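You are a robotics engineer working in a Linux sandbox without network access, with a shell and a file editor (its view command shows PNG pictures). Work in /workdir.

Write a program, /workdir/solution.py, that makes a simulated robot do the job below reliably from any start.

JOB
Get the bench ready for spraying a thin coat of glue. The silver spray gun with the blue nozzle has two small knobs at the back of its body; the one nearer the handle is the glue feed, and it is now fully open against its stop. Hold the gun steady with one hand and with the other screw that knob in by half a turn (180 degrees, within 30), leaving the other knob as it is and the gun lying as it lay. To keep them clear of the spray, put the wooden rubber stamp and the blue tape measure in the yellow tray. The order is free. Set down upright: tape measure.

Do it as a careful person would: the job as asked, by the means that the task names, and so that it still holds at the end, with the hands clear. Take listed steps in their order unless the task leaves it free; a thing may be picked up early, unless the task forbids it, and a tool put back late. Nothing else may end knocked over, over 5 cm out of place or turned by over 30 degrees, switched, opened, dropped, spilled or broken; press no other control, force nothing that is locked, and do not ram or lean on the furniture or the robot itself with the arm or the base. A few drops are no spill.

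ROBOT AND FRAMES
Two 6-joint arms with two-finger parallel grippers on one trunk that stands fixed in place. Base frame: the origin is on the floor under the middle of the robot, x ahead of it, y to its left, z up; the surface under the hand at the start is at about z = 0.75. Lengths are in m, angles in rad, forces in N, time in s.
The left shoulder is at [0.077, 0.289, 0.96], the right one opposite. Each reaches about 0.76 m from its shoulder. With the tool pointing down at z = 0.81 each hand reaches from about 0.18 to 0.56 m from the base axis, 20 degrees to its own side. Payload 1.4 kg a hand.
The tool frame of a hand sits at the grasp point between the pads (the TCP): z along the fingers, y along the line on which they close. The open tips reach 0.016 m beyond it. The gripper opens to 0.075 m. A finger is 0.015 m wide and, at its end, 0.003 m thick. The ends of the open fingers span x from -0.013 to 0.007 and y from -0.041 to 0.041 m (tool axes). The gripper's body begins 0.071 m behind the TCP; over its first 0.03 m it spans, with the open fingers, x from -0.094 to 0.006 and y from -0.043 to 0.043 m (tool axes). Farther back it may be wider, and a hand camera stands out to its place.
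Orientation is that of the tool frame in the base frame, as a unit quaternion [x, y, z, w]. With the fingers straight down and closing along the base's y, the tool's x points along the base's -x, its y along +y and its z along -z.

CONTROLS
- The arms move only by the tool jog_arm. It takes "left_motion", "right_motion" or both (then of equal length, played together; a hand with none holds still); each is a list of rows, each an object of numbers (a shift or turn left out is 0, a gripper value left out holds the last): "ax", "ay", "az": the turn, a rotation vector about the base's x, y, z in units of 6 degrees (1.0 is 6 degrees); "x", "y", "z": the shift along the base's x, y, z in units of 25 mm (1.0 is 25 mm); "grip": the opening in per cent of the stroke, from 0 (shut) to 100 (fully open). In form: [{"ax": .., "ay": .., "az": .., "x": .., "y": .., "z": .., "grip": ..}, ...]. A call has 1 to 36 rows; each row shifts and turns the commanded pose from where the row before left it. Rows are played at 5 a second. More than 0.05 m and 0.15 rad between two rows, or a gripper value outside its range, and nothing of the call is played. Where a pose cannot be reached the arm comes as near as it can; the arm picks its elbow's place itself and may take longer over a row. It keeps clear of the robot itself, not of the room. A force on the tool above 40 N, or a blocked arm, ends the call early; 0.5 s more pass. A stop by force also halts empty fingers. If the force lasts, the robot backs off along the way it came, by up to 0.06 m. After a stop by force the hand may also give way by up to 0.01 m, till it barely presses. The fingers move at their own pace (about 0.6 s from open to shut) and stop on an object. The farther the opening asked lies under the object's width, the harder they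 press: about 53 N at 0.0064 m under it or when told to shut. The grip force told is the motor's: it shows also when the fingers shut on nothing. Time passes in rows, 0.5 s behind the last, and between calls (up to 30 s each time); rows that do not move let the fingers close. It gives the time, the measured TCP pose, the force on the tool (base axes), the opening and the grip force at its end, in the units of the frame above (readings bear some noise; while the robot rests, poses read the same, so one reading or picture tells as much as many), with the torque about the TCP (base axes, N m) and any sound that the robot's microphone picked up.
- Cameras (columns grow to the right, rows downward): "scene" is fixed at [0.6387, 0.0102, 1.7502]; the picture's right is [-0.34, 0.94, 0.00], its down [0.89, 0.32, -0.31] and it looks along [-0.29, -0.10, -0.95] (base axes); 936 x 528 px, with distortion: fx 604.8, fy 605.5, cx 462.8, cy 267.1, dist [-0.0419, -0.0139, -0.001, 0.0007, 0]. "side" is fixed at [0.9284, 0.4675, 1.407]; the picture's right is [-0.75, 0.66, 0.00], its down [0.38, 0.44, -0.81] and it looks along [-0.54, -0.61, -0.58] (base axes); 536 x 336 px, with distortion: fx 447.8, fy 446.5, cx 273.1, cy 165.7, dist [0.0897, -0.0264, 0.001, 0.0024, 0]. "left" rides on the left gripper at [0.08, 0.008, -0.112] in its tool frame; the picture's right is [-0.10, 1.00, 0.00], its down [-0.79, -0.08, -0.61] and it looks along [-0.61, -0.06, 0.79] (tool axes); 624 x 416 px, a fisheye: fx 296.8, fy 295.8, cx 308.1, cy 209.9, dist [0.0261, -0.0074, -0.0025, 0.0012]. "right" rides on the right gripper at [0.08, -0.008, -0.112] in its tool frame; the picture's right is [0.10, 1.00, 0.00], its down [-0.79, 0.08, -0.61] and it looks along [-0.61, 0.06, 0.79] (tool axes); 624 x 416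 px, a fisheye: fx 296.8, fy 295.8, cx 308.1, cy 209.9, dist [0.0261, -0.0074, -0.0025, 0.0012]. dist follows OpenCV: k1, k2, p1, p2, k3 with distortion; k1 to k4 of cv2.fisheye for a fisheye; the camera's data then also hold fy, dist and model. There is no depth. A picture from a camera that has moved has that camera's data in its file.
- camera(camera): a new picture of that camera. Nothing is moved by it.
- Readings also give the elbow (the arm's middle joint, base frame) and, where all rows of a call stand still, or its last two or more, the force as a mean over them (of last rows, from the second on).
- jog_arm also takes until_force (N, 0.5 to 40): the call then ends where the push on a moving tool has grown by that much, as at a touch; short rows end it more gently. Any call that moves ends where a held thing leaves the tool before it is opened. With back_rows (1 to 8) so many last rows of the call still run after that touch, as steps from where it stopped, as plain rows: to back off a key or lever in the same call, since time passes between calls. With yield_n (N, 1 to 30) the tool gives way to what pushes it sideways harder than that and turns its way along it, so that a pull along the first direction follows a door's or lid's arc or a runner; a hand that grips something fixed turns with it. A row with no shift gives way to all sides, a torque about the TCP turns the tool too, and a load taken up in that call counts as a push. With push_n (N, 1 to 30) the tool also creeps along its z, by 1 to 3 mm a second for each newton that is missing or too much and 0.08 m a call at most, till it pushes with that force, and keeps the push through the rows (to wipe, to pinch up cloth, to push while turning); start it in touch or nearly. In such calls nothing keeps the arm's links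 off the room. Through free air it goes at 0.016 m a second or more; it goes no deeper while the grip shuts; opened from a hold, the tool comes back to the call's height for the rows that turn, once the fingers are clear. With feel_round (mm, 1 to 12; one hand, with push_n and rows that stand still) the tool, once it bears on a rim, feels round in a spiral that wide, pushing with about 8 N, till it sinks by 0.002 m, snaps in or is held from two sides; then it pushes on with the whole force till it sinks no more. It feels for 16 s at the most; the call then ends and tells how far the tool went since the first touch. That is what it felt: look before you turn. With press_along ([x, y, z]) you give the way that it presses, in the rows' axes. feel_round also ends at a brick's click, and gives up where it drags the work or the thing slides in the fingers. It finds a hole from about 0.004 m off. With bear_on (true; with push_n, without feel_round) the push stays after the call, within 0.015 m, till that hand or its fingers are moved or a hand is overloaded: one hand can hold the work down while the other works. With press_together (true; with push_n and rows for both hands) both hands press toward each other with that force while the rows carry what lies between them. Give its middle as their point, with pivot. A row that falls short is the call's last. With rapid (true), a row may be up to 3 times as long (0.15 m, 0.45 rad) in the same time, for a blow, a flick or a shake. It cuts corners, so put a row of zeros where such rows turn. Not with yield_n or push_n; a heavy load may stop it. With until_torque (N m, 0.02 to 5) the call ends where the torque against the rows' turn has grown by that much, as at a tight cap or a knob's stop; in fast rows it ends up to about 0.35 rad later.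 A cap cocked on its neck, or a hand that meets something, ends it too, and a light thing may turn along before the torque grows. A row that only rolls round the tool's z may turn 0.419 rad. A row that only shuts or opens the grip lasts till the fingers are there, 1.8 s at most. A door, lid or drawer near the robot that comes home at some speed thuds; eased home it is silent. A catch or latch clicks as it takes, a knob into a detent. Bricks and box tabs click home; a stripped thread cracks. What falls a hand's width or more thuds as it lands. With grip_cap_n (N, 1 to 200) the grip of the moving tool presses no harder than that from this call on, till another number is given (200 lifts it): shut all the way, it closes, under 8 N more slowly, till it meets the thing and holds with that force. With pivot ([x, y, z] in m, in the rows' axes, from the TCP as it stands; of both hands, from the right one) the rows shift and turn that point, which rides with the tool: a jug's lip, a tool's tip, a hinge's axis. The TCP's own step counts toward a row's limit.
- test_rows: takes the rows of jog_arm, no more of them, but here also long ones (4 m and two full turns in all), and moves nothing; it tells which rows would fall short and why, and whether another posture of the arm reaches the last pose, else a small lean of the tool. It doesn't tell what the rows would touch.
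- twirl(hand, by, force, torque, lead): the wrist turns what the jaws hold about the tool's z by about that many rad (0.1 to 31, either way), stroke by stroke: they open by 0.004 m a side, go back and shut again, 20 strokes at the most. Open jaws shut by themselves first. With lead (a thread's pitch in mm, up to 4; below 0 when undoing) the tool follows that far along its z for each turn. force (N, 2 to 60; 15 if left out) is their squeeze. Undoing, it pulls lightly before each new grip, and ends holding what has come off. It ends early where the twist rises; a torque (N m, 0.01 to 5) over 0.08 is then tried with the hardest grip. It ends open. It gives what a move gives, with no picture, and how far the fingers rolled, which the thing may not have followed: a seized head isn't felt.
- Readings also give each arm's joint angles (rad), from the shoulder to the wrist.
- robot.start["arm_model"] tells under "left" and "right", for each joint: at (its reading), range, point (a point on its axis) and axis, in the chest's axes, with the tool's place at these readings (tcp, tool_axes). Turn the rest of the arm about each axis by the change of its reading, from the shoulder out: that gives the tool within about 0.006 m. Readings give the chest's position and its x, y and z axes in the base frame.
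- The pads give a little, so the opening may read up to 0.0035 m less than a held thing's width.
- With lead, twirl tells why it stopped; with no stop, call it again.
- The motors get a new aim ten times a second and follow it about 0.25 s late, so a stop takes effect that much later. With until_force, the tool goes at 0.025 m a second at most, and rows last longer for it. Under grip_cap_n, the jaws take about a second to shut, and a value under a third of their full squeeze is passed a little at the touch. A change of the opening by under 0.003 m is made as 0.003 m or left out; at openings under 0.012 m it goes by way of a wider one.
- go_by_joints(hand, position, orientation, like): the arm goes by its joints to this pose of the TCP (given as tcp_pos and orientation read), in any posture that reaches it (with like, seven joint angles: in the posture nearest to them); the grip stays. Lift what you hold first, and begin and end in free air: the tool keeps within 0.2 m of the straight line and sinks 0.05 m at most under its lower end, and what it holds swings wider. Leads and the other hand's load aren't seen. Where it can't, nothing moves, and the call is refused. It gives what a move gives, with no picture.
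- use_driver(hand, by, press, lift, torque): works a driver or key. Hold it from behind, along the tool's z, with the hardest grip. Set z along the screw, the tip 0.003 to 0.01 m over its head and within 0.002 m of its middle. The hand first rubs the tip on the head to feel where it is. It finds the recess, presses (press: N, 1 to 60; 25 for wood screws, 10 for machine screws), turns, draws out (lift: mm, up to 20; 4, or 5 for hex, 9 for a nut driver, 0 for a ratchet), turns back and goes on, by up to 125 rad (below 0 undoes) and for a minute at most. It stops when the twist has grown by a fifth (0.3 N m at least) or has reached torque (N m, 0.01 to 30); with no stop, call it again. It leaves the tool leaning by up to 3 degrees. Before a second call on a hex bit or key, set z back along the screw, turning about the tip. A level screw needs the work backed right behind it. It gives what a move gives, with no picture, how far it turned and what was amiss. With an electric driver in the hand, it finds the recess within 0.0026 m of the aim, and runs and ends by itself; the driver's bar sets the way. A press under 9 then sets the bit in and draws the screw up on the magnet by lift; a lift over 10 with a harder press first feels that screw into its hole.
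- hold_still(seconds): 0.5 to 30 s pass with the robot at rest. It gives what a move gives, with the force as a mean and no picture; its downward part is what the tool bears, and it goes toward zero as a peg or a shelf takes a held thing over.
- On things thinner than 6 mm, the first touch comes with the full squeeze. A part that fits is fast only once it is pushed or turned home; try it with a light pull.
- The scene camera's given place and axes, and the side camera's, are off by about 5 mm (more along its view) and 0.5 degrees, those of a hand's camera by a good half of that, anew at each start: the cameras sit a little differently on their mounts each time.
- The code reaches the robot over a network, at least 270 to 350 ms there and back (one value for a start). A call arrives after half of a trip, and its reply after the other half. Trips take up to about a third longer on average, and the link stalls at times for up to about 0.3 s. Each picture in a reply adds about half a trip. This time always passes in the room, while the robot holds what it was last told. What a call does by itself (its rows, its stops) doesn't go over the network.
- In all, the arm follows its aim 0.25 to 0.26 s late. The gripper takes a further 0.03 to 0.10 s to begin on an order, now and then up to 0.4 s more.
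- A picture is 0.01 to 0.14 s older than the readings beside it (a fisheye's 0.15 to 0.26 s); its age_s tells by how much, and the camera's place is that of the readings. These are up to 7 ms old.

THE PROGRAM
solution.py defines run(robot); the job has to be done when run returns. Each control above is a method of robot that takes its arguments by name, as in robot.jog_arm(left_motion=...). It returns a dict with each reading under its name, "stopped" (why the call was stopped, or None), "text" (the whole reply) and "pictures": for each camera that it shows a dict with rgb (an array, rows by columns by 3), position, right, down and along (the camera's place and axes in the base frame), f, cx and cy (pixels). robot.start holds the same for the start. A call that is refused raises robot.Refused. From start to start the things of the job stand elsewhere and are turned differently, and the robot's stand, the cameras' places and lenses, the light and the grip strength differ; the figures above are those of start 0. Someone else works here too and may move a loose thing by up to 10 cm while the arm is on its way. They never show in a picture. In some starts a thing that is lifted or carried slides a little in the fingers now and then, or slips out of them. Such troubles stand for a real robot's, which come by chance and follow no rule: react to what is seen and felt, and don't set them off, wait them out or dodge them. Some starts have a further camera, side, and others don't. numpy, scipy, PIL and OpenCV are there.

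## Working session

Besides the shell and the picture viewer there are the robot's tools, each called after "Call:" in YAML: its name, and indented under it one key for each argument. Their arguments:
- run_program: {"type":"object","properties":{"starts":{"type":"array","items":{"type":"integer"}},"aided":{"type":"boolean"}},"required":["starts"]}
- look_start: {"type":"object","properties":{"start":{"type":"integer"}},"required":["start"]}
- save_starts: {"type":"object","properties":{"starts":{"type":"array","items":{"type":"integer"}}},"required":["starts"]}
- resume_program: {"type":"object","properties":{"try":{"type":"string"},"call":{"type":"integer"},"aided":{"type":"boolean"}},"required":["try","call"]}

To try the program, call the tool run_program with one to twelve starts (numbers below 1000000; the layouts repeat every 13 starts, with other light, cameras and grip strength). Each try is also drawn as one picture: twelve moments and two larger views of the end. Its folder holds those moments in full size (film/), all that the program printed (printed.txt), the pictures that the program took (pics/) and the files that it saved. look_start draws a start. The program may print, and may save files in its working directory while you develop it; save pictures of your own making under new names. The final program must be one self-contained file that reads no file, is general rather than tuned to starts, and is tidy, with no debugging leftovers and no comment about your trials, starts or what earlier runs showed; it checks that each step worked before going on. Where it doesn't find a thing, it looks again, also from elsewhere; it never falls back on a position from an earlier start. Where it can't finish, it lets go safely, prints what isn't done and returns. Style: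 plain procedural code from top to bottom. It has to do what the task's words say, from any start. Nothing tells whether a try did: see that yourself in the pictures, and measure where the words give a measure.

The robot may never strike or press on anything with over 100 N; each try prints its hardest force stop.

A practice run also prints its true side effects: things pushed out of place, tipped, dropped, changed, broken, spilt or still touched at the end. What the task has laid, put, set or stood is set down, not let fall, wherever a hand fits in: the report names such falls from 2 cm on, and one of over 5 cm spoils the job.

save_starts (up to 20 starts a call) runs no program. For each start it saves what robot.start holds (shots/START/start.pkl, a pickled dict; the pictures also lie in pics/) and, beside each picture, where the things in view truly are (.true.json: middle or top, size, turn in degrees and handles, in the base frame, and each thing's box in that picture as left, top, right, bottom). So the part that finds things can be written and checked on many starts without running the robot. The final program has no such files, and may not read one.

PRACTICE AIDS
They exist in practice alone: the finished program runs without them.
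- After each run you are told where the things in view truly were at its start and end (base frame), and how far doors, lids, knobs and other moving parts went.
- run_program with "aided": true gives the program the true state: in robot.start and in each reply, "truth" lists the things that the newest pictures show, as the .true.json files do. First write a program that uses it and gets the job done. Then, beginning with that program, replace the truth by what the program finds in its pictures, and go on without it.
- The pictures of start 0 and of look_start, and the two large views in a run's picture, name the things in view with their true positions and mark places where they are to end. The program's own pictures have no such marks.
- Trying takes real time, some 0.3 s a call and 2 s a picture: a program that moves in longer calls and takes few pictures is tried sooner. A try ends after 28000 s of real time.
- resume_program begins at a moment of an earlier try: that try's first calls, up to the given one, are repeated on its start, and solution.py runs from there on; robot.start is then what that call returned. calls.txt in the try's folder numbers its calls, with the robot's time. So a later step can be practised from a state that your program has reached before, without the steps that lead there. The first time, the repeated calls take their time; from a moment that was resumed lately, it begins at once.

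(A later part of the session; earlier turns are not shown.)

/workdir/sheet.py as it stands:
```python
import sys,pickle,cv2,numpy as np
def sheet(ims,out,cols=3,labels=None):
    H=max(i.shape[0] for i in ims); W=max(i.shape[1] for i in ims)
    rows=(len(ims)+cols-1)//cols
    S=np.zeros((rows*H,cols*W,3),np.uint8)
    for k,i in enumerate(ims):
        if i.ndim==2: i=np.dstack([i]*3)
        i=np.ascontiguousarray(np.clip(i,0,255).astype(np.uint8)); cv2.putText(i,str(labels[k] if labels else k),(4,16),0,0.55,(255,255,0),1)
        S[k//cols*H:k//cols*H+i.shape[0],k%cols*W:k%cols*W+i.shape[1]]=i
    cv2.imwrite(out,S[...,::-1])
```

```bash
cd /workdir && cat src/a_geom.py src/b_shapes.py src/c_fit.py
```

```text
from itertools import product
from types import SimpleNamespace

import cv2
import numpy as np
from scipy.spatial import ConvexHull
from scipy.spatial.transform import Rotation

MM = 0.001
BENCH = 0.75
HANDS = ("left", "right")
X, Y, Z = np.eye(3)


class Unfinished(Exception):
    """A step that cannot be carried through."""


# ---------------------------------------------------------------------- poses
# A pose is a 4 x 4 matrix.

def turn(axis, degrees):
    return cv2.Rodrigues(np.radians(degrees) * np.asarray(axis, float))[0]


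def pose(position=(0, 0, 0), rotation=np.eye(3)):
    result = np.eye(4)
    result[:3, :3], result[:3, 3] = rotation, position
    return result


def invert(frame):
    return np.linalg.inv(frame)


def place(frame, points):
    return np.asarray(points) @ frame[:3, :3].T + frame[:3, 3]


def length(vectors):
    return np.linalg.norm(vectors, axis=-1)


def difference(to, start):
    """The shift and the rotation vector, in base axes, that lead from one pose to another."""
    spin = Rotation.from_matrix(to[:3, :3] @ start[:3, :3].T).as_rotvec()
    return np.r_[to[:3, 3] - start[:3, 3], spin]


def advance(start, step):
    return pose(start[:3, 3] + step[:3], Rotation.from_rotvec(step[3:]).as_matrix() @ start[:3, :3])


def between(start, end, share):
    return advance(start, share * difference(end, start))


def raised(frame, height):
    return pose(height * Z) @ frame


def heading(frame):
    return np.degrees(np.arctan2(frame[1, 0], frame[0, 0]))


def wrapped(degrees):
    return (degrees + 180) % 360 - 180


def standing(xy, yaw, z=BENCH):
    return pose([xy[0], xy[1], z], turn(Z, yaw))


def tool(position, yaw=0, pitch=0, roll=0):
    """Fingers down, then pitched ahead, rolled to the right and headed along yaw."""
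    return pose(position, turn(Z, yaw) @ turn(X, roll) @ turn(Y, 180 - pitch))


# ---------------------------------------------------------------------- pictures

def camera_pose(cam):
    axes = np.stack([cam["right"], cam["down"], cam["along"]], 1)
    return pose(cam["position"], Rotation.from_matrix(axes).as_matrix())


def project(cam, points):
    offset = np.asarray(points) - cam["position"]
    x, y, z = offset @ cam["right"], offset @ cam["down"], offset @ cam["along"]
    k = cam["dist"]
    if cam["model"] == "fisheye":
        r = np.hypot(x, y) + 1e-12
        angle = np.arctan2(r, z)
        scale = angle * np.polyval([k[3], k[2], k[1], k[0], 1], angle ** 2) / r
        u, v = x * scale, y * scale
    else:
        x, y = np.clip(x / z, -1.3, 1.3), np.clip(y / z, -1.3, 1.3)
        r2 = x * x + y * y
        scale = np.polyval([k[4], k[1], k[0], 1], r2)
        u = x * scale + 2 * k[2] * x * y + k[3] * (r2 + 2 * x * x)
        v = y * scale + 2 * k[3] * x * y + k[2] * (r2 + 2 * y * y)
    return np.stack([cam["f"] * u + cam["cx"], cam["fy"] * v + cam["cy"]], -1)


def sample(image, pixels):
    pixels = pixels.astype(np.float32)
    return cv2.remap(image, pixels[..., 0], pixels[..., 1], cv2.INTER_LINEAR, borderMode=cv2.BORDER_REPLICATE)


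def in_view(cam, pixels, margin=3):
    rows, columns = cam["rgb"].shape[:2]
    u, v = pixels[..., 0], pixels[..., 1]
    inside = (u > margin) & (u < columns - 1 - margin) & (v > margin) & (v < rows - 1 - margin)
    if cam["model"] == "fisheye":
        inside &= np.hypot(u - cam["cx"], v - cam["cy"]) < 0.47 * columns
    return inside


def levels(cam, blur=0.7):
    return np.log(cv2.GaussianBlur(cam["rgb"].astype(np.float32), (0, 0), blur) + 8)


# A shade is a grey picture in which one thing stands out against the bench.

def bluish(cam):
    return levels(cam) @ np.float32([-1, 0, 1])


def yellow(cam):
    return levels(cam) @ np.float32([0, 0.5, -0.5])


def wooden(cam):
    return (levels(cam, 1.1) @ np.float32([[3.6, -3.2, -0.4], [5.6, -6.6, 1.0]]).T).min(-1)


def inky(cam):
    return levels(cam) @ np.float32([-0.9, 0, 0.5])


def dark(cam):
    return -np.exp(levels(cam)).max(-1) / 250


def shaded(cam, shade):
    if shade not in cam:
        cam[shade] = shade(cam)
    return cam[shade]


# ---------------------------------------------------------------------- shapes
# Measures are in mm. A shape has marks (edges and convex parts whose outlines show
# against the bench in one shade of the picture) and solids (what can hide a mark).

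def flat(corners, z):
    return np.array([(x, y, z) for x, y in corners]) * MM


def prism(corners, low, high):
    return np.vstack([flat(corners, low), flat(corners, high)])


def rod(start, end, radius, end_radius=None):
    start, end = np.array(start, float), np.array(end, float)
    axis = (end - start) / length(end - start)
    u = np.cross(axis, Z if abs(axis[2]) < 0.9 else X)
    u /= length(u)
    angles = np.linspace(0, 2 * np.pi, 20, endpoint=False)[:, None]
    ring = np.cos(angles) * u + np.sin(angles) * np.cross(axis, u)
    return np.vstack([start + radius * ring, end + (end_radius or radius) * ring]) * MM


def ball(centre, radius):
    rings = np.linspace(-1.4, 1.4, 11)
    return np.vstack([rod(centre + radius * np.sin(a) * Z, centre + radius * np.sin(b) * Z,
                          radius * np.cos(a), radius * np.cos(b)) for a, b in zip(rings[:-1], rings[1:])])


def rounded(long, wide, radius):
    """The corners of a rectangle with rounded corners."""
    angles = np.radians(np.arange(4)[:, None] * 90 + [1, 30, 60, 89]).ravel()
    ways = np.c_[np.cos(angles), np.sin(angles)]
    return np.sign(ways) * [long / 2 - radius, wide / 2 - radius] + radius * ways


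def faces(points, grow=0.0):
    planes = np.unique(ConvexHull(points).equations.round(6), axis=0)
    return planes - [0, 0, 0, grow]


def edge(points, sign=1):
    return SimpleNamespace(points=points, convex=False, sign=sign)


def part(points, sign=1):
    return SimpleNamespace(points=points, convex=True, sign=sign)


def make_shape(shade, marks, solids=(), step=2.5):
    return SimpleNamespace(shade=shade, marks=marks, bodies=solids, solids=[faces(s) for s in solids],
                           step=step * MM, plain=False)


def plain_shape(shade, bodies, step=2.5):
    """A thing of one shade, of which only the silhouette shows."""
    return SimpleNamespace(shade=shade, marks=[part(b) for b in bodies], bodies=bodies,
                           solids=[faces(b, -0.3 * MM) for b in bodies], step=step * MM, plain=True)


# A finger: place along the tool's z, thickness there, and x of its far edge.
FINGER = [(16, 2.2, -5.9), (12, 3.2, -9.7), (6, 4.2, -15.2), (0, 5.3, -20.0), (-8, 6.6, -24.9),
          (-16, 8.8, -29.8), (-24, 12.3, -34.7), (-34, 16.5, -41.8), (-45, 21.1, -49.6)]
FINGER_NEAR, FINGER_GAP = 6.5, 0.6


def finger_shape(width):
    half, marks = width / MM / 2, []
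    for side in (-1, 1):
        outer = [(FINGER_NEAR, side * (half + thick), z) for z, thick, _ in FINGER[::-1]]
        inner = [(x, side * (half + FINGER_GAP), z) for z, _, x in [(16, 0, FINGER_NEAR)] + FINGER]
        marks.append(edge(np.array(outer + inner) * MM))
    return make_shape(dark, marks, step=1.5)


def gripper_solids(frame, width):
    """Both fingers and the gripper's body, a little enlarged."""
    half = width / MM / 2
    corners = [(7, 16, 3), (-6, 16, 3), (7, 0, 6), (-21, 0, 6), (7, -60, 27), (-70, -60, 27)]
    solids = [np.array([(x, side * (half + out * thick), z) for x, z, thick in corners for out in (0, 1)]) * MM
              for side in (-1, 1)]
    solids.append(prism([(10, -45), (10, 45), (-94, 45), (-94, -45)], -100, -60))
    return [faces(place(frame, solid), 2 * MM) for solid in solids]


def gun_shape():
    """The gun on its side: x along the glue knob's axis to the nozzle, y to the hook, z up."""
    body = [(9, -13.4), (9, 30.9), (46.2, 30.9), (67.1, 18.9), (91, 12), (91, -13.4)]
    back = [(10.9, -14.1), (12, -41.9), (-4.4, -80.4), (-16.9, -132)]
    front = [(42.7, -14.8), (36.8, -41.9), (25.1, -80.4), (15.6, -128.5)]
    nozzle = rod((124.8, 0, 0), (135.8, 0, 0), 19)
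    marks = [edge(flat([(64, -13.4)] + body[:4], 7.8)), edge(flat(back + front[::-1], 8.1)), part(nozzle),
             part(rod((33.7, 46.5, 0), (57.8, 47.3, 0), 3.2)),
             part(rod((-3.8, -141.8, 0), (-4.7, -149, 0), 7.2), -1),
             part(rod((110, -27.4, 0), (110.7, -39.2, 0), 8.4), -1)]
    solids = [prism(body[:4] + [(67.1, -13.4)], -7.8, 7.8), prism(body[3:] + [(67.1, -13.4)], -7.8, 7.8),
              rod((91, 0, 0), (124.8, 0, 0), 12, 14.5), nozzle,
              rod((-21.3, 0, 0), (-12.5, 0, 0), 9.3), rod((-11.5, 20.7, 0), (-3, 20.7, 0), 9.2)]
    solids += [prism([back[i], back[i + 1], front[i + 1], front[i]], -8.1, 8.1) for i in range(3)]
    return make_shape(bluish, marks, solids)


def stamp_shape():
    handle = np.vstack([ball(62.5 * Z, 15.5), rod((0, 0, 35), (0, 0, 36), 7)])
    return plain_shape(wooden, [prism(rounded(62, 28, 3), 3, 21), handle, rod((0, 0, 21), (0, 0, 36), 7)])


def tape_shape():
    side = np.vstack([rounded(70, 64, 32), rounded(70, 7, 3) - [0, 28.5]])
    case = np.vstack([prism(side + [0, 32], -14, 14), prism(0.94 * side + [0, 32], -16, 16)])[:, [0, 2, 1]]
    return plain_shape(inky, [case, rod((0, -19.5, 32), (0, 19.5, 32), 26)])


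def tray_shape():
    return plain_shape(yellow, [np.vstack([flat(rounded(194, 134, 14), 1), flat(rounded(200, 140, 14), 40)])], 5)


# ---------------------------------------------------------------------- keeping clear
# A bulk is a set of boxes, each given by its low and its high corner. An obstacle is a bulk and its pose.

def make_bulk(boxes):
    grids = [np.meshgrid(*(np.linspace(a, b, int((b - a) / 0.014) + 2) for a, b in zip(*box))) for box in boxes]
    return SimpleNamespace(boxes=np.array(boxes), points=np.vstack([np.stack(g, -1).reshape(-1, 3) for g in grids]))


def hand_bulk(width):
    half = width / MM / 2
    boxes = [((-94, -half - 24, -100), (8, half + 24, -55)), ((8, -22, -130), (96, 22, -97)),
             ((-90, -45, -230), (56, 45, -130))]
    for side, (far, thick, low, high) in product((-1, 1), [(-20, 5, 0, 16), (-35, 12, -24, 0), (-55, 23, -55, -24)]):
        inner, outer = sorted([side * half, side * (half + thick)])
        boxes.append(((far, inner, low), (7, outer, high)))
    return make_bulk(np.array(boxes) * MM)


def tray_walls():
    corners = [(-98, -68), (98, -68), (98, 68), (-98, 68)]
    walls = [prism([corners[i - 1], corners[i]], 0, 40) for i in range(4)]
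    return make_bulk([(wall.min(0) - 1.5 * MM, wall.max(0) + 1.5 * MM) for wall in walls])


def gap(bulk, frame, obstacles):
    """The least distance from the bulk in this pose to any of the obstacles."""
    least = 1.0
    for other, where in obstacles:
        points = place(invert(where) @ frame, bulk.points)[:, None]
        beyond = np.maximum(other.boxes[:, 0] - points, points - other.boxes[:, 1])
        least = min(least, length(np.maximum(beyond, 0)).min())
    return least


# ---------------------------------------------------------------------- fitting a shape to a picture

def hidden(eye, points, solids, slack=0.0):
    ray = points - eye
    result = np.zeros(len(points), bool)
    for planes in solids:
        rate = ray @ planes[:, :3].T
        crossing = -(planes[:, :3] @ eye + planes[:, 3]) / np.where(abs(rate) < 1e-12, 1e-12, rate)
        enter = np.where(rate < 0, crossing, 0).max(1)
        leave = np.minimum(np.where(rate >= 0, crossing, 1).min(1), 1)
        result |= (leave - enter) * length(ray) > slack
    return result


def outline(cam, shape, frame, blockers=()):
    """Points on the visible marks, with the way across the edge in which the shade rises."""
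    points, tangents = [], []
    for mark in shape.marks:
        pixels = project(cam, place(frame, mark.points)).astype(np.float32)
        order = np.arange(len(pixels))
        if mark.convex:
            order = cv2.convexHull(pixels, returnPoints=False).ravel()
            order = np.r_[order, order[0]]
        if cv2.contourArea(pixels[order], oriented=True) * mark.sign < 0:
            order = order[::-1]
        sides = np.diff(mark.points[order], axis=0)
        ends = np.cumsum(length(sides))
        stations = np.arange(shape.step / 2, ends[-1], shape.step)
        side = np.searchsorted(ends, stations)
        tangents.append(sides[side] / length(sides[side])[:, None])
        points.append(mark.points[order[side + 1]] - (ends[side] - stations)[:, None] * tangents[-1])
    points, tangents = np.vstack(points), np.vstack(tangents)
    pixels = project(cam, place(frame, points))
    along = project(cam, place(frame, points + shape.step * tangents)) - pixels
    span = length(along) + 1e-9
    along /= span[:, None]
    eye = place(invert(frame), cam["position"])
    facing = ~hidden(eye, 2 * points - eye if shape.plain else points, shape.solids, 2 * MM)
    seen = facing & in_view(cam, pixels) & ~hidden(cam["position"], place(frame, points), blockers)
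    return SimpleNamespace(points=points[seen], pixels=pixels[seen], along=along[seen],
                           across=along[seen, ::-1] * [-1, 1], weight=np.minimum(span[seen] / 3, 1),
                           share=span[seen].sum() / span[facing].sum())


def edge_offsets(image, marks, reach):
    """How far across each point the picture's edge lies, in pixels, and how strong it is."""
    steps = np.arange(-reach - 1, reach + 1.01, 0.5)
    lines = marks.pixels[:, None] + steps[:, None] * marks.across[:, None]
    profile = np.mean([sample(image, lines + k * marks.along[:, None]) for k in (-1.5, 0, 1.5)], 0)
    rise, steps = profile[:, 4:] - profile[:, :-4], steps[2:-2]
    best = (np.maximum(rise, 0) * np.exp(-(steps / reach) ** 2)).argmax(1)
    strength = rise[np.arange(len(best)), best]
    peak = np.maximum(rise - strength[:, None] / 2, 0) * (abs(steps - steps[best, None]) <= 1.5)
    return (peak * steps).sum(1) / (peak.sum(1) + 1e-9), strength


def refine(cam, shape, frame, spread, blockers=(), reaches=(10, 7, 5, 4, 3, 3), prior=None):
    """Pulls the pose onto the picture's edges; spread says how far it may stray from prior."""
    image = shaded(cam, shape.shade)
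    prior = frame if prior is None else prior
    stiffness = np.diag(1 / np.square(spread))
    for reach in reaches:
        marks = outline(cam, shape, frame, blockers)
        if len(marks.points) < 12:
            return SimpleNamespace(frame=frame, support=0.0, share=0.0)
        offset, strength = edge_offsets(image, marks, reach)
        moved = [project(cam, place(advance(frame, 1e-5 * way), marks.points)) for way in np.eye(6)]
        slope = np.stack([((m - marks.pixels) * marks.across).sum(1) / 1e-5 for m in moved], 1)
        trust = np.clip(strength / 0.12, 0, 1) ** 2 * marks.weight
        step = np.zeros(6)
        for scale in (reach / 2, reach / 3, reach / 4, reach / 4):
            weight = trust / (1 + ((offset - slope @ step) / scale) ** 2) ** 2 / (reach / 3) ** 2
            step = np.linalg.solve(slope.T @ (slope * weight[:, None]) + stiffness,
                                   slope.T @ (weight * offset) - stiffness @ difference(frame, prior))
        frame = advance(frame, step)
    support = trust[abs(offset - slope @ step) < 1.2].sum() / marks.weight.sum()
    return SimpleNamespace(frame=frame, support=support, share=marks.share)


def about_eye(cam, frame, axis, degrees):
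    return pose(cam["position"], turn(axis, degrees)) @ pose(-cam["position"]) @ frame


def variants(cam, frame, rolls=(-6, -3, 0, 3, 6), depths=(-0.1, -0.05, 0, 0.05, 0.1)):
    """The pose turned about the line of sight and shifted along it."""
    ray = frame[:3, 3] - cam["position"]
    return [pose(depth * ray) @ about_eye(cam, frame, ray / length(ray), roll) for roll in rolls for depth in depths]


def match(cam, shape, frames, span, blockers=(), blur=2.0, image=None):
    """Slides each of the poses across the picture, by up to span pixels; gives the best and its score."""
    image = shaded(cam, shape.shade) if image is None else image
    rise_v, rise_u = np.gradient(cv2.GaussianBlur(image, (0, 0), blur))
    rise = np.dstack([rise_u, rise_v])
    rise /= length(rise)[..., None] + 0.02
    shifts = np.mgrid[-span:span + 1:blur, -span:span + 1:blur].reshape(2, -1).T
    best_score, best, shift = -1.0, frames[0], np.zeros(2)
    for frame in frames:
        marks = outline(cam, shape, frame, blockers)
        if len(marks.points) < 12:
            continue
        pixels = marks.pixels + shifts[:, None]
        agreement = (sample(rise, pixels) * marks.across).sum(-1) * in_view(cam, pixels)
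        scores = agreement @ marks.weight / marks.weight.sum()
        if scores.max() > best_score:
            best_score, best, shift = scores.max(), frame, shifts[scores.argmax()]
    axes = np.stack([cam["down"], cam["right"]])
    origin = project(cam, best[:3, 3])
    rates = np.stack([project(cam, about_eye(cam, best, axis, 1)[:3, 3]) - origin for axis in axes], 1)
    return about_eye(cam, best, np.linalg.solve(rates, shift) @ axes, 1), best_score
```

```bash
cd /workdir && cat src/d_motion.py src/e_find.py
```

```text
# ---------------------------------------------------------------------- the arms

OPEN = 0.075
JOINTS = [0, 1, 3, 4, 5, 6]
WRIST = np.array([-0.044, 0, -0.24])  # the wrist's first joint, in the tool frame
FRICTION = np.array([4.5, 16, 4.5, 3.5, 5.5, 4.5]) * 0.001  # how far each joint trails its command, in rad


def make_rig(robot):
    rig = SimpleNamespace(robot=robot, reading=robot.start, arms={}, turned=0.0)
    chest = pose(robot.start["chest position"], np.array(robot.start["chest axes"]).T)
    for hand in HANDS:
        model = robot.start["arm_model"][hand]
        axes, points, at, limits = (np.array(model[key])[JOINTS] for key in ("axis", "point", "at", "range"))
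        rig.arms[hand] = SimpleNamespace(
            chest=chest, axes=axes / length(axes)[:, None], points=points, at=at, limits=limits,
            tool=pose(model["tcp"], Rotation.from_matrix(np.array(model["tool_axes"]).T).as_matrix()),
            command=tcp(rig, hand), sag=np.zeros(6), fingers=np.eye(4),
            mount=invert(camera_pose(robot.start["pictures"][hand])) @ tcp(rig, hand))
    return rig


def tcp(rig, hand):
    return pose(rig.reading[hand + "_tcp_pos"], Rotation.from_quat(rig.reading[hand + "_orientation"]).as_matrix())


def opening(rig, hand):
    return rig.reading[hand + "_grip_width"]


def forward(arm, angles):
    """The tool's pose at these joint angles, and how each joint moves it."""
    frame, axes, points = arm.chest, [], []
    for axis, point, angle in zip(arm.axes, arm.points, angles - arm.at):
        axes.append(frame[:3, :3] @ axis)
        points.append(place(frame, point))
        rotation = turn(axis, np.degrees(angle))
        frame = frame @ pose(point - rotation @ point, rotation)
    frame = frame @ arm.tool
    return frame, np.c_[np.cross(axes, frame[:3, 3] - points), axes].T


def inverse(arm, target, angles):
    """Joint angles for a pose, from a posture near it; None where it is out of reach."""
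    for _ in range(30):
        frame, rates = forward(arm, angles)
        error = difference(target, frame)
        if length(error) < 2e-5:
            return angles
        step = np.linalg.solve(rates.T @ rates + 1e-5 * np.eye(6), rates.T @ error)
        step *= min(1, 0.4 / abs(step).max())
        angles = np.clip(angles + step, arm.limits[:, 0] + 0.015, arm.limits[:, 1] - 0.015)
    return None


def posture(rig, hand):
    read = np.array(rig.reading[hand + "_joint angles"])[JOINTS]
    exact = inverse(rig.arms[hand], tcp(rig, hand), read)
    return read if exact is None else exact


def stance(rig, hand, target):
    """How a pose stands to the arm: the wrist's bearing, the reach to spare, and the hand's twist."""
    shoulder, upper, elbow, wrist = place(rig.arms[hand].chest, rig.arms[hand].points[:4])
    goal = place(target, WRIST)
    bearing = np.degrees(np.arctan2(goal[1] - shoulder[1], goal[0] - shoulder[0]))
    span = np.hypot(length((goal - shoulder)[:2]) - length((upper - shoulder)[:2]), goal[2] - upper[2])
    twist = wrapped(np.degrees(np.arctan2(-target[0, 1], target[1, 1])) - bearing)
    return bearing, length(elbow - upper) + length(wrist - elbow) - span, twist


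def solve(rig, hand, target):
    bearing = np.radians(stance(rig, hand, target)[0])
    return inverse(rig.arms[hand], target, np.array([-bearing, 0.4, 1.5, 1.2, np.pi / 2, 0]))


def send(rig, hand, rows, **options):
    """Plays the rows; a stop takes the commanded pose back to the measured one."""
    for first in range(0, len(rows), 36):
        rig.reading = rig.robot.jog_arm(**{hand + "_motion": rows[first:first + 36]}, **options)
        if rig.reading["stopped"]:
            rig.arms[hand].command = tcp(rig, hand)
            return False
    return True


def drive(rig, hand, goals, grip=None, push=0.0, **options):
    """Leads the joints through the goals, one a row, ahead of them by their friction and by push."""
    arm = rig.arms[hand]
    last, aims = posture(rig, hand), []
    for goal in goals:
        aims.append(goal + push + FRICTION * np.sign(goal - last) * (abs(goal - last) > 2e-4))
        last = goal
    rows = []
    for aim in aims + [aims[-1], aims[-1], last]:
        command = forward(arm, aim + arm.sag)[0]
        step = difference(command, arm.command)
        parts = int(max(length(step[:3]) / 0.048, length(step[3:]) / 0.145)) + 1
        row = np.r_[step[:3] / 0.025, np.degrees(step[3:]) / 6] / parts
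        rows += [dict(zip(("x", "y", "z", "ax", "ay", "az"), row.tolist())) for _ in range(parts)]
        arm.command = command
    if grip is not None:
        rows[0]["grip"] = percent(grip)
    return send(rig, hand, rows, **options)


def percent(width):
    return float(np.clip(width / OPEN * 100, 0, 100))


def follow(rig, hand, path, count, grip=None, free=False, **options):
    """Runs along path(0..1) in about count rows, easing in and out. Moves in free air show the joints' sag."""
    arm = rig.arms[hand]
    goals, angles = [], posture(rig, hand)
    for share in (1 - np.cos(np.pi * np.arange(1, count + 1) / count)) / 2:
        solved = inverse(arm, path(share), angles)
        if solved is not None:
            angles = solved
            goals.append(angles)
    if solved is None:
        raise Unfinished(f"the {hand} hand cannot reach where it has to go")
    arrived = drive(rig, hand, goals, grip, **options)
    if arrived and free:
        arm.sag = np.clip(arm.sag + 0.3 * (angles - posture(rig, hand)), -0.02, 0.02)
    return arrived


def move(rig, hand, target, grip=None, speed=0.1, **options):
    """A straight move; speed is in m/s."""
    start = tcp(rig, hand)
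    step = difference(target, start)
    seconds = max(length(step[:3]), 0.3 * length(step[3:])) / speed
    return follow(rig, hand, lambda share: between(start, target, share), int(5 * seconds) + 2, grip, **options)


def arc(rig, hand, start, target):
    """The path on which the joints turn evenly from one pose to another, but with no dip in height."""
    ends = [solve(rig, hand, frame) for frame in (start, target)]
    ends[0] = posture(rig, hand) if ends[0] is None else ends[0]
    if ends[1] is None:
        raise Unfinished(f"the {hand} hand cannot reach where it has to go")

    def path(share):
        frame = forward(rig.arms[hand], ends[0] + share * (ends[1] - ends[0]))[0]
        return raised(frame, start[2, 3] + share * (target[2, 3] - start[2, 3]) - frame[2, 3])
    return path


def swing(rig, hand, target, grip=None, speed=0.2, **options):
    """A long move through free air."""
    step = difference(target, tcp(rig, hand))
    seconds = max(length(step[:3]), 0.25 * length(step[3:])) / speed
    return follow(rig, hand, arc(rig, hand, tcp(rig, hand), target), int(5 * seconds) + 3, grip, **options)


def park(rig, hand):
    """Takes the open hand up and out to its own side, where it hides nothing."""
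    side = 1 if hand == "left" else -1
    rest = tool([0.27, 0.47 * side, 0.98], -40 * side)
    if length(difference(rest, tcp(rig, hand))[:3]) > 0.03:
        swing(rig, hand, rest, OPEN, free=True)


def settle(rig, hand, target, tolerance=MM, tries=3):
    """Nudges the joints until the reading agrees with the target."""
    weights = np.array([1, 1, 1, 0.04, 0.04, 0.04])
    reluctance = np.diag(np.square([0.02, 0.08, 0.04, 0.02, 0.02, 0.01]))
    push = np.zeros(6)
    for _ in range(tries):
        error = difference(target, tcp(rig, hand)) * weights
        if length(error[:3]) < tolerance and length(error[3:]) < 2 * tolerance:
            return
        angles = posture(rig, hand)
        rates = forward(rig.arms[hand], angles)[1] * weights[:, None]
        step = np.linalg.solve(rates.T @ rates + reluctance, rates.T @ error)
        step[abs(step) * length(rates.T) < tolerance / 3] = 0
        if not drive(rig, hand, [angles + step / 2, angles + step], push=push * (push * step > 0)):
            return
        push = np.clip(push + 0.6 * (angles + step - posture(rig, hand)), -0.005, 0.005)


def set_grip(rig, hand, width, force=200):
    send(rig, hand, [{"grip": percent(width)}, {}, {}], grip_cap_n=force)
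    return opening(rig, hand)


def look(rig, camera):
    return rig.robot.camera(camera=camera)["pictures"][camera]


def fingers_pose(rig, hand, cam):
    """Where the fingers are in the frame of the hand camera's data."""
    return camera_pose(cam) @ rig.arms[hand].mount @ rig.arms[hand].fingers


def calibrate(rig, hand, cam):
    """Finds how the hand's camera sits against the open fingers."""
    nominal = camera_pose(cam) @ rig.arms[hand].mount
    found = refine(cam, finger_shape(opening(rig, hand)), nominal, [3 * MM] * 3 + [1e-4] * 3,
                   reaches=(16, 12, 10, 8, 6, 4, 3, 3, 3))
    if found.support > 0.6:
        rig.arms[hand].fingers = invert(nominal) @ found.frame
    return found.support > 0.6


# ---------------------------------------------------------------------- finding things on the bench

def make_thing(name, shape, band, patch, size, sure, period=180, rests=(np.eye(4),), **more):
    """A thing shows a patch of this size whose shade lies above the bench's by band. sure is the least score of a fit."""
    bulk = make_bulk([(body.min(0), body.max(0)) for body in shape.bodies])
    return SimpleNamespace(**{**dict(name=name, shape=shape, band=band, patch=np.array(patch) * MM, size=size * MM,
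                                     sure=sure, period=period, rests=rests, bulk=bulk), **more})


GUN = make_thing("spray gun", gun_shape(), (0.1, 1.3), (130, 0, 8), 8, 0.42, 360, [pose([0, 0, 0.015], turn(Y, -4))])
TRAY = make_thing("tray", tray_shape(), (0.04, 0.12), (0, 0, 20), 45, 0.55, bulk=tray_walls())
STAMP = make_thing("stamp", stamp_shape(), (0.08, 0.28), (0, 0, 30), 13, 0.56,
                   hold=62 * MM * Z, width=30 * MM, yaws=range(0, 360, 30), rolls=(0,))
TAPE = make_thing("tape measure", tape_shape(), (0.25, 0.55), (0, 0, 40), 16, 0.65,
                  hold=38 * MM * Z, width=32 * MM, yaws=(0, 180), rolls=(0, -12, 12, -24, 24))
THINGS = (GUN, TRAY, TAPE, STAMP)
BENCH_AREA = (0.15, 0.75, -0.4, 0.35)
BARE_BENCH = (0.22, 0.5, -0.35, 0.22)
GRID = 3 * MM


def bench_grid(cam, area, height, blockers):
    """Points over an area of the bench, their pixels, and which of them the camera sees."""
    xs, ys = np.mgrid[area[0]:area[1]:GRID, area[2]:area[3]:GRID]
    points = np.dstack([xs, ys, np.full_like(xs, BENCH + height)])
    pixels = project(cam, points)
    covered = hidden(cam["position"], points.reshape(-1, 3), blockers).reshape(xs.shape)
    return points, pixels, in_view(cam, pixels) & ~covered


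def likeness(cam, thing, blockers):
    """For each pixel, from 0 to 1, how much it has of the thing's shade."""
    image = shaded(cam, thing.shape.shade)
    _, pixels, seen = bench_grid(cam, BARE_BENCH, 0, blockers)
    values = np.sort(sample(image, pixels)[seen] if seen.sum() > 300 else image.ravel())
    third = len(values) // 3
    commonest = values[np.argmin(values[third:] - values[:-third]) + third // 2]
    return np.clip((image - commonest - thing.band[0]) / (thing.band[1] - thing.band[0]), 0, 1)


def patches(cam, image, thing, area, blockers, count):
    """The places in the area where a patch of the thing's size stands out most."""
    points, pixels, seen = bench_grid(cam, np.add(area, [-0.1, 0.1, -0.1, 0.1]), thing.patch[2], blockers)
    top_view = sample(image, pixels) * seen
    inner, outer = (cv2.GaussianBlur(top_view, (0, 0), k * thing.size / GRID) for k in (1, 1.8))
    seen &= np.all((points[..., :2] > area[::2]) & (points[..., :2] < area[1::2]), -1)
    contrast = (inner - outer) * seen
    peaks = (contrast > 0.03) & (contrast == cv2.dilate(contrast, np.ones((9, 9))))
    return points[peaks][np.argsort(-contrast[peaks])[:count]]


def overlap(cam, image, shape, frame):
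    """How well the shape's silhouette agrees with the patch of its shade that it lies on, from 0 to 1."""
    silhouette = np.zeros(image.shape, np.uint8)
    for body in shape.bodies:
        cv2.fillConvexPoly(silhouette, cv2.convexHull(np.int32(project(cam, place(frame, body)).round())), 1)
    inside = silhouette > 0
    margin = 30 * MM * cam["f"] / length(frame[:3, 3] - cam["position"])
    shown = (image > 0.5) & (cv2.distanceTransform(1 - silhouette, cv2.DIST_L2, 3) < margin)
    labels = cv2.connectedComponents(np.uint8(shown))[1]
    patch = np.isin(labels, np.unique(labels[inside & shown]))
    return (patch & inside).sum() / max((patch | inside).sum(), 1)


def spread(cam):
    """How far a resting thing may seem to be off its guessed place and off the level."""
    return [0.015, 0.015, 0.008, 0.05, 0.05, 0.2] if cam["model"] == "fisheye" else [0.015, 0.015, 0.001, 0.005, 0.005, 0.2]


def search(cam, thing, area=BENCH_AREA, blockers=(), count=6):
    """Fits of the thing anywhere in the area, the best first."""
    image = likeness(cam, thing, blockers)
    fits = []
    for point, rest in product(patches(cam, image, thing, area, blockers, count), thing.rests):
        scale = cam["f"] / length(point - cam["position"])
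        blur = max(1.2, 0.1 * thing.size * scale)
        centred = pose(-place(rest, thing.patch) * [1, 1, 0]) @ rest
        frames = [standing(point, yaw) @ centred for yaw in range(0, thing.period, 10)]
        start, _ = match(cam, thing.shape, frames, (8 * MM + thing.size / 2) * scale, blockers, blur, 0.3 * image)
        fit = refine(cam, thing.shape, start, spread(cam), blockers, [max(3, k * blur) for k in (3, 2, 1.5, 1, 1)])
        filled = overlap(cam, image, thing.shape, fit.frame) if thing.shape.plain else fit.support
        fit.score = (fit.support + filled) / 2 * min(1, fit.share / 0.6)
        fits.append(fit)
    return sorted(fits, key=lambda fit: -fit.score)


def views(rig):
    """Pictures of the bench: from the fixed cameras first, then from the hands."""
    for camera in ("scene", "side"):
        if camera in rig.robot.start["pictures"]:
            yield look(rig, camera), []
    for hand, side in zip(HANDS, (1, -1)):
        for x, y in ((0.3, 0.17), (0.28, 0.03), (0.46, 0.1)):
            swing(rig, hand, tool([x, y * side, 0.97], -20 * side, 15), free=True)
            cam = look(rig, hand)
            yield cam, gripper_solids(fingers_pose(rig, hand, cam), opening(rig, hand))
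        park(rig, hand)


def survey(rig):
    """Where the things are, by name. What no camera finds is left out."""
    places = {}
    for cam, blockers in views(rig):
        for thing in THINGS:
            if thing.name not in places:
                places.update({thing.name: fit.frame for fit in search(cam, thing, blockers=blockers)[:1]
                               if fit.score > thing.sure})
        if len(places) == len(THINGS):
            break
    for hand in HANDS:
        park(rig, hand)
    return places


def sight(cam, thing, guess, blockers):
    """The thing as a hand's camera shows it at or near the guess, or None."""
    span = 0.012 * cam["f"] / length(guess[:3, 3] - cam["position"])
    nearby = [pose([x, y, 0]) @ guess @ pose(rotation=turn(Z, yaw))
              for x, y, yaw in product((-0.016, 0, 0.016), (-0.016, 0, 0.016), (-6, 0, 6))]
    starts = [guess, match(cam, thing.shape, nearby, span, blockers, 3)[0]]
    fits = [refine(cam, thing.shape, start, spread(cam), blockers, prior=guess) for start in starts]
    area = np.repeat(guess[:2, 3], 2) + [-0.14, 0.14, -0.14, 0.14]
    fits += [fit for fit in search(cam, thing, area, blockers, 3) if fit.score > thing.sure]
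    best = max(fits, key=lambda fit: fit.support * min(1, fit.share / 0.3))
    if best.support * min(1, best.share / 0.3) < 0.5:
        return None
    twins = [best.frame @ pose(rotation=turn(Z, yaw)) for yaw in range(0, 360, thing.period)]
    return min(twins, key=lambda frame: length(difference(frame, guess)[3:]))
```

```bash
cd /workdir && cat src/g_knob.py src/h_run.py dev.py s2.py
```

```text
# ---------------------------------------------------------------------- the glue knob
# The knob lies too near the bench to be taken end on. The left hand holds the gun by its hook and
# tips its back a few millimetres off the bench. The right hand takes the knob from above with the
# corners of its fingertips, behind the other knob, and rolls about the knob's axis in short strokes.
# Grasps are poses in the gun's frame.

HALF_TURN = 180
FIRST_ROLL, SWING = -8, 36
KNOB_WIDTH = (14 * MM, 19 * MM)
KNOB_OPENING = 30 * MM
HOOK_WIDTH = (4 * MM, 11 * MM)
HOOK_OPENING = 20 * MM
TIP_CORNER = np.array([-5.9, 0, 16]) * MM


def knob_grasp(roll, back=0, up=0):
    corner = np.array([-17 - back, 0, -3 + up]) * MM
    return pose(rotation=turn(X, roll)) @ tool(corner, pitch=27) @ pose(-TIP_CORNER)


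def hook_grasp(back=0):
    return tool(np.array([45, 47, 1]) * MM, pitch=12, roll=-50) @ pose(np.array([3, 0, -10.5 - back]) * MM)


def tipped(gun, degrees=11.5):
    """The gun turned about the line on which its nozzle and its handle rest."""
    rest = pose(np.array([130, 0, -19]) * MM)
    return gun @ rest @ pose(rotation=turn((X + Y) / np.sqrt(2), degrees)) @ invert(rest)


def roll_of(fingers):
    return np.degrees(np.arctan2(fingers[2, 1], fingers[1, 1]))


def miss(fingers, grasp):
    """How far the fingertips are off a grasp, in mm: along the gun, across the jaws and upward."""
    return (place(fingers, TIP_CORNER) - place(grasp, TIP_CORNER)) @ turn(X, roll_of(grasp)) / MM


def sight_gun(rig, hand, gun, span=24):
    """The gun as this hand's camera places it, and the pose of the fingers on the gun."""
    for _ in range(2):
        cam = look(rig, hand)
        fingers = fingers_pose(rig, hand, cam)
        blockers = gripper_solids(fingers, opening(rig, hand))
        if hand == "right":
            blockers += gripper_solids(gun @ hook_grasp(), opening(rig, "left"))
        if span > 30:
            start, _ = match(cam, GUN.shape, variants(cam, gun), span, blockers)
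            fits = [refine(cam, GUN.shape, start, [12 * MM] * 3 + [0.06] * 3, blockers)]
        else:
            start, _ = match(cam, GUN.shape, [gun], span, blockers)
            fits = [refine(cam, GUN.shape, frame, [5 * MM] * 3 + [0.015] * 3, blockers, prior=gun) for frame in (gun, start)]
        found = max(fits, key=lambda fit: fit.support)
        if found.support > 0.38:
            return found.frame, invert(found.frame) @ fingers
        span = 70
    raise Unfinished(f"the {hand} hand's camera has lost the gun")


def on_gun(rig, hand, gun, grasp):
    return aim(rig, hand, gun @ grasp)


def steer(rig, hand, gun, grasp, tolerance, grip=None, speed=0.06, tries=4):
    """Brings the fingers to a pose on the gun by sight; gives the gun and whether they got there."""
    move(rig, hand, on_gun(rig, hand, gun, grasp), grip, speed)
    for attempt in range(tries):
        if attempt:
            settle(rig, hand, on_gun(rig, hand, gun, grasp), min(tolerance) * MM / 2, tries=2)
        gun, fingers = sight_gun(rig, hand, gun)
        if np.all(abs(miss(fingers, grasp)) < tolerance):
            return gun, True
    return gun, False


def hold_gun(rig, gun):
    """Pinches the gun's hook with the left hand; gives the gun as that hand sees it."""
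    swing(rig, "left", raised(on_gun(rig, "left", gun, hook_grasp(60)), 0.09), free=True)
    gun, _ = sight_gun(rig, "left", gun, span=50)
    move(rig, "left", on_gun(rig, "left", gun, hook_grasp(60)), free=True)
    gun, _ = sight_gun(rig, "left", gun, span=50)
    gun, _ = steer(rig, "left", gun, hook_grasp(30), (5, 5, 5), grip=HOOK_OPENING)
    for _ in range(4):
        gun, _ = steer(rig, "left", gun, hook_grasp(13), (3, 2.5, 3))
        gun, there = steer(rig, "left", gun, hook_grasp(), (4.5, 3, 2), speed=0.03, tries=3)
        if there and HOOK_WIDTH[0] < set_grip(rig, "left", 0, 35) < HOOK_WIDTH[1]:
            return gun
        set_grip(rig, "left", HOOK_OPENING)
    raise Unfinished("the gun's hook could not be gripped")


def stroke(rig, gun, bend, degrees):
    """One grip and turn of the knob. Gives the gun and the angle by which the knob has turned.

    bend is how far the arm's readings stray from the truth over a full swing.
    """
    gun, _ = steer(rig, "right", gun, knob_grasp(FIRST_ROLL, 9), (3, 4, 4))
    gun, there = steer(rig, "right", gun, knob_grasp(FIRST_ROLL), (1.8, 2.5, 3), speed=0.02)
    turned = 0.0
    if there and KNOB_WIDTH[0] < set_grip(rig, "right", 0, 20) < KNOB_WIDTH[1]:
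        before = invert(gun) @ tcp(rig, "right") @ rig.arms["right"].fingers
        end = advance(gun, bend * degrees / SWING)
        follow(rig, "right", lambda share: on_gun(
            rig, "right", between(gun, end, share), pose(rotation=turn(X, share * degrees)) @ before), 12)
        turned = roll_of(invert(end) @ tcp(rig, "right")) - roll_of(before)
        if opening(rig, "right") < KNOB_WIDTH[0]:
            turned /= 2
    set_grip(rig, "right", KNOB_OPENING)
    move(rig, "right", on_gun(rig, "right", advance(gun, bend * turned / SWING), knob_grasp(FIRST_ROLL + turned, 12)),
         speed=0.03)
    move(rig, "right", on_gun(rig, "right", gun, knob_grasp(FIRST_ROLL, 12)))
    set_grip(rig, "right", OPEN)
    return gun, turned


def turn_knob(rig, gun):
    for up in (110, 50):
        swing(rig, "right", on_gun(rig, "right", gun, knob_grasp(0, 25, up)), free=True)
        gun, _ = sight_gun(rig, "right", gun, span=50)
    ahead, _ = steer(rig, "right", gun, knob_grasp(FIRST_ROLL + SWING, 12, 16), (5, 5, 4))
    gun, _ = steer(rig, "right", ahead, knob_grasp(FIRST_ROLL, 12, 16), (5, 5, 4))
    bend = difference(ahead, gun)
    for _ in range(8):
        left = HALF_TURN - rig.turned
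        if left < 7:
            return
        if not HOOK_WIDTH[0] < opening(rig, "left") < HOOK_WIDTH[1]:
            raise Unfinished("the gun has slipped from the left hand")
        gun, turned = stroke(rig, gun, bend, min(SWING, left))
        rig.turned += turned
    raise Unfinished("the knob could not be turned all the way")


def back_off(rig, hand, *shifts):
    for shift in shifts:
        move(rig, hand, pose(shift) @ tcp(rig, hand), speed=0.06)
    park(rig, hand)


def work_knob(rig, gun):
    """One go at the knob. However it ends, the gun is laid back and both hands are taken away."""
    try:
        seen = hold_gun(rig, gun)
        lying = tcp(rig, "left")
        try:
            lifted = tipped(seen) @ invert(seen) @ lying
            move(rig, "left", lifted, speed=0.02)
            settle(rig, "left", lifted, 1.5 * MM)
            turn_knob(rig, tipped(gun))
        finally:
            if tcp(rig, "right")[2, 3] < BENCH + 0.15:
                set_grip(rig, "right", max(KNOB_OPENING, opening(rig, "right")))
                back_off(rig, "right", -0.012 * gun[:3, 0] + 0.01 * Z, 0.11 * Z)
            park(rig, "right")
            move(rig, "left", lying, speed=0.02)
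            settle(rig, "left", lying, 1.5 * MM)
    finally:
        set_grip(rig, "left", max(HOOK_OPENING, opening(rig, "left")))
        back_off(rig, "left", -0.04 * tcp(rig, "left")[:3, 2], 0.11 * Z)


def set_glue_feed(rig, places):
    for _ in range(4):
        if GUN.name in places:
            try:
                work_knob(rig, places[GUN.name])
                return
            except Unfinished as trouble:
                print(f"Looking again: {trouble}.")
        places = survey(rig)
    raise Unfinished(f"the glue feed is screwed in by only {rig.turned:.0f} degrees")


# ---------------------------------------------------------------------- the job

def run(robot):
    rig = make_rig(robot)
    for hand in HANDS:
        park(rig, hand)
        calibrate(rig, hand, look(rig, hand))
    places = survey(rig)
    for thing in (TAPE, STAMP):
        places = stow(rig, thing, places)
    set_glue_feed(rig, places)
    survey(rig)


# ---- development hooks
import pickle as _pk, time as _tm
np.set_printoptions(precision=1, suppress=True, linewidth=200, formatter={'float': lambda x: '%5.1f' % x})
LOG = []; TRUE = {}
_look, _refine, _drive, _run = look, refine, drive, run
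VERBOSE = False
def look(rig, camera):
    reply = rig.robot.camera(camera=camera); cam = reply['pictures'][camera]; cam['n'] = len(LOG)
    for t in reply.get('truth') or []: TRUE[t['name']] = t
    LOG.append(dict(cam=cam, name=camera, reading={k: v for k, v in rig.reading.items() if k != 'pictures'}, fits=[], truth=dict(TRUE)))
    return cam
def refine(cam, shape, frame, spread, blockers=(), *a, **k):
    r = _refine(cam, shape, frame, spread, blockers, *a, **k)
    if 'n' in cam:
        m = outline(cam, shape, r.frame, blockers)
        LOG[cam['n']]['fits'].append(dict(frame=r.frame, support=r.support, share=r.share, pixels=m.pixels, start=frame, blockers=blockers))
    return r
def drive(rig, hand, goals, grip=None, **o):
    q0 = posture(rig, hand); ok = _drive(rig, hand, goals, grip, **o)
    odd = [k for k in rig.reading if any(w in k for w in ('reach', 'clear', 'short', 'sound', 'heard'))]
    if VERBOSE or odd or not ok:
        e = difference(forward(rig.arms[hand], goals[-1])[0], tcp(rig, hand))
        print('   t%.0f' % rig.reading['clock'], hand[0], len(goals), 'ask', np.clip((goals[-1] - q0) * 1000, -99, 99), 'short', (goals[-1] - posture(rig, hand)) * 1000, 'mm', e[:3] * 1000, 'F', np.array(rig.reading[hand + '_contact_force']), rig.reading['stopped'] or '', [(k, rig.reading[k]) for k in odd] or '')
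    return ok
import builtins as _bi
_OUT = open('out.txt', 'w')
def print(*a, **k): _bi.print(*a, file=_OUT, flush=True)
def run(robot):
    try: _run(robot)
    except Unfinished as e: print('UNFINISHED', e)
    finally:
        for e in LOG: e['cam'] = {k: v for k, v in e['cam'].items() if isinstance(k, str)}
        _pk.dump(LOG, open('log.pkl', 'wb'))
_set_grip = set_grip
def set_grip(rig, hand, width, force=200):
    w = _set_grip(rig, hand, width, force)
    if width < 0.004: print('  grip', hand, '%.1f mm %.0f N' % (w * 1000, rig.reading[hand + '_grip_force']), rig.reading['stopped'] or '')
    return w
def knobs():
    if 'glue flow knob' not in TRUE: return ''
    k = TRUE['glue flow knob']; return 'TRUE %.1f %s piv %s' % (360 - k['now'], TRUE.get('spray width knob', {}).get('now'), np.array(k['pivot']) * 1000)
if 'sight_gun' in globals():
    _sight, _stroke = sight_gun, stroke
    def sight_gun(rig, hand, gun, span=24):
        g, f = _sight(rig, hand, gun, span); e = LOG[-1]
        print('  pic', len(LOG) - 1, hand[0], 'sup', [round(float(x['support']), 2) for x in e['fits']], 'moved', difference(g, gun)[:3] * 1000, 'corner', place(f, TIP_CORNER) * 1000, 'roll %.1f' % roll_of(f), 'w %.1f' % (opening(rig, hand) * 1000), knobs())
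        return g, f
    def stroke(rig, gun, bend, degrees):
        g, t = _stroke(rig, gun, bend, degrees); print('STROKE asked %.1f turned %.1f sum %.1f' % (degrees, t, rig.turned + t), 'bend', bend * 1000); return g, t

if 'plan' in globals():
    _plan, _sight2, _search, _set_down, _survey, _settle = plan, sight, search, set_down, survey, settle
    def plan(rig, thing, places):
        job = _plan(rig, thing, places)
        print('PLAN t%.0f' % rig.reading['clock'], thing.name, job.hand, 'lean %.0f' % np.degrees(np.arccos(-job.grasp[2, 2])), 'spot', job.spot[:2, 3] * 1000, '%.0f' % heading(job.spot))
        return job
    def sight(cam, thing, guess, blockers):
        f = _sight2(cam, thing, guess, blockers); e = LOG[cam['n']]
        mine = [x for x in e['fits'] if f is not None and length(x['frame'][:3, 3] - f[:3, 3]) < 1e-9]
        e.setdefault('chosen', []).extend(mine[:1])
        print('  pic', cam['n'], thing.name, 'LOST %.2f' % max(x['support'] for x in e['fits']) if f is None else 'sup %.2f sh %.2f off %s %s z %.0f' % (mine[0]['support'], mine[0]['share'], difference(f, guess)[:3] * 1000, np.degrees(difference(f, guess)[3:]), (f[2, 3] - BENCH) * 1000))
        return f
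    def survey(rig):
        p = _survey(rig); print('SURVEY t%.0f pics %d' % (rig.reading['clock'], len(LOG)), {k[:5]: '%.0f %.0f %.0f' % (v[0, 3] * 1000, v[1, 3] * 1000, heading(v)) for k, v in p.items()}); return p
    def search(cam, thing, *a, **k):
        f = _search(cam, thing, *a, **k)
        if not a and (not f or f[0].score < thing.sure + 0.08): print('  weak search', cam['n'], thing.name, ['%.2f' % x.score for x in f[:3]])
        return f
    _pick_up, _sight_thing = pick_up, sight_thing
    HELD = {}
    def pick_up(rig, thing, frame, job):
        HELD.update(thing=thing, job=job); _pick_up(rig, thing, frame, job)
    def sight_thing(rig, hand, thing, guess, load=()):
        try: return _sight_thing(rig, hand, thing, guess, load)
        finally:
            if load:
                cam = LOG[-1]['cam']; F = fingers_pose(rig, hand, cam); g = F @ invert(HELD['job'].hold)
                f = _sight2(cam, HELD['thing'], g, gripper_solids(F, opening(rig, hand)))
                if f is not None:
                    e = difference(invert(F) @ f, invert(F) @ g); print('     in hand', e[:3] * 1000, np.degrees(e[3:]))
    def set_down(rig, hand, target):
        global _move
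        z0 = target[2, 3]; _set_down(rig, hand, target); print('  set down: ended', difference(tcp(rig, hand), target)[:3] * 1000)
import sys,pickle,show
from sheet import sheet
ims=[];lab=[]
kw=eval('dict(%s)'%(sys.argv[3] if len(sys.argv)>3 else ''))
for r,ids in eval(sys.argv[1]):
    L=pickle.load(open(f'runs/{r}/log.pkl','rb'))
    for i in ids: ims.append(show.over(L[i],**kw)); lab.append(f'{r[4:]} {i}')
sheet(ims,'v/a.png',int(sys.argv[2]),lab)
```

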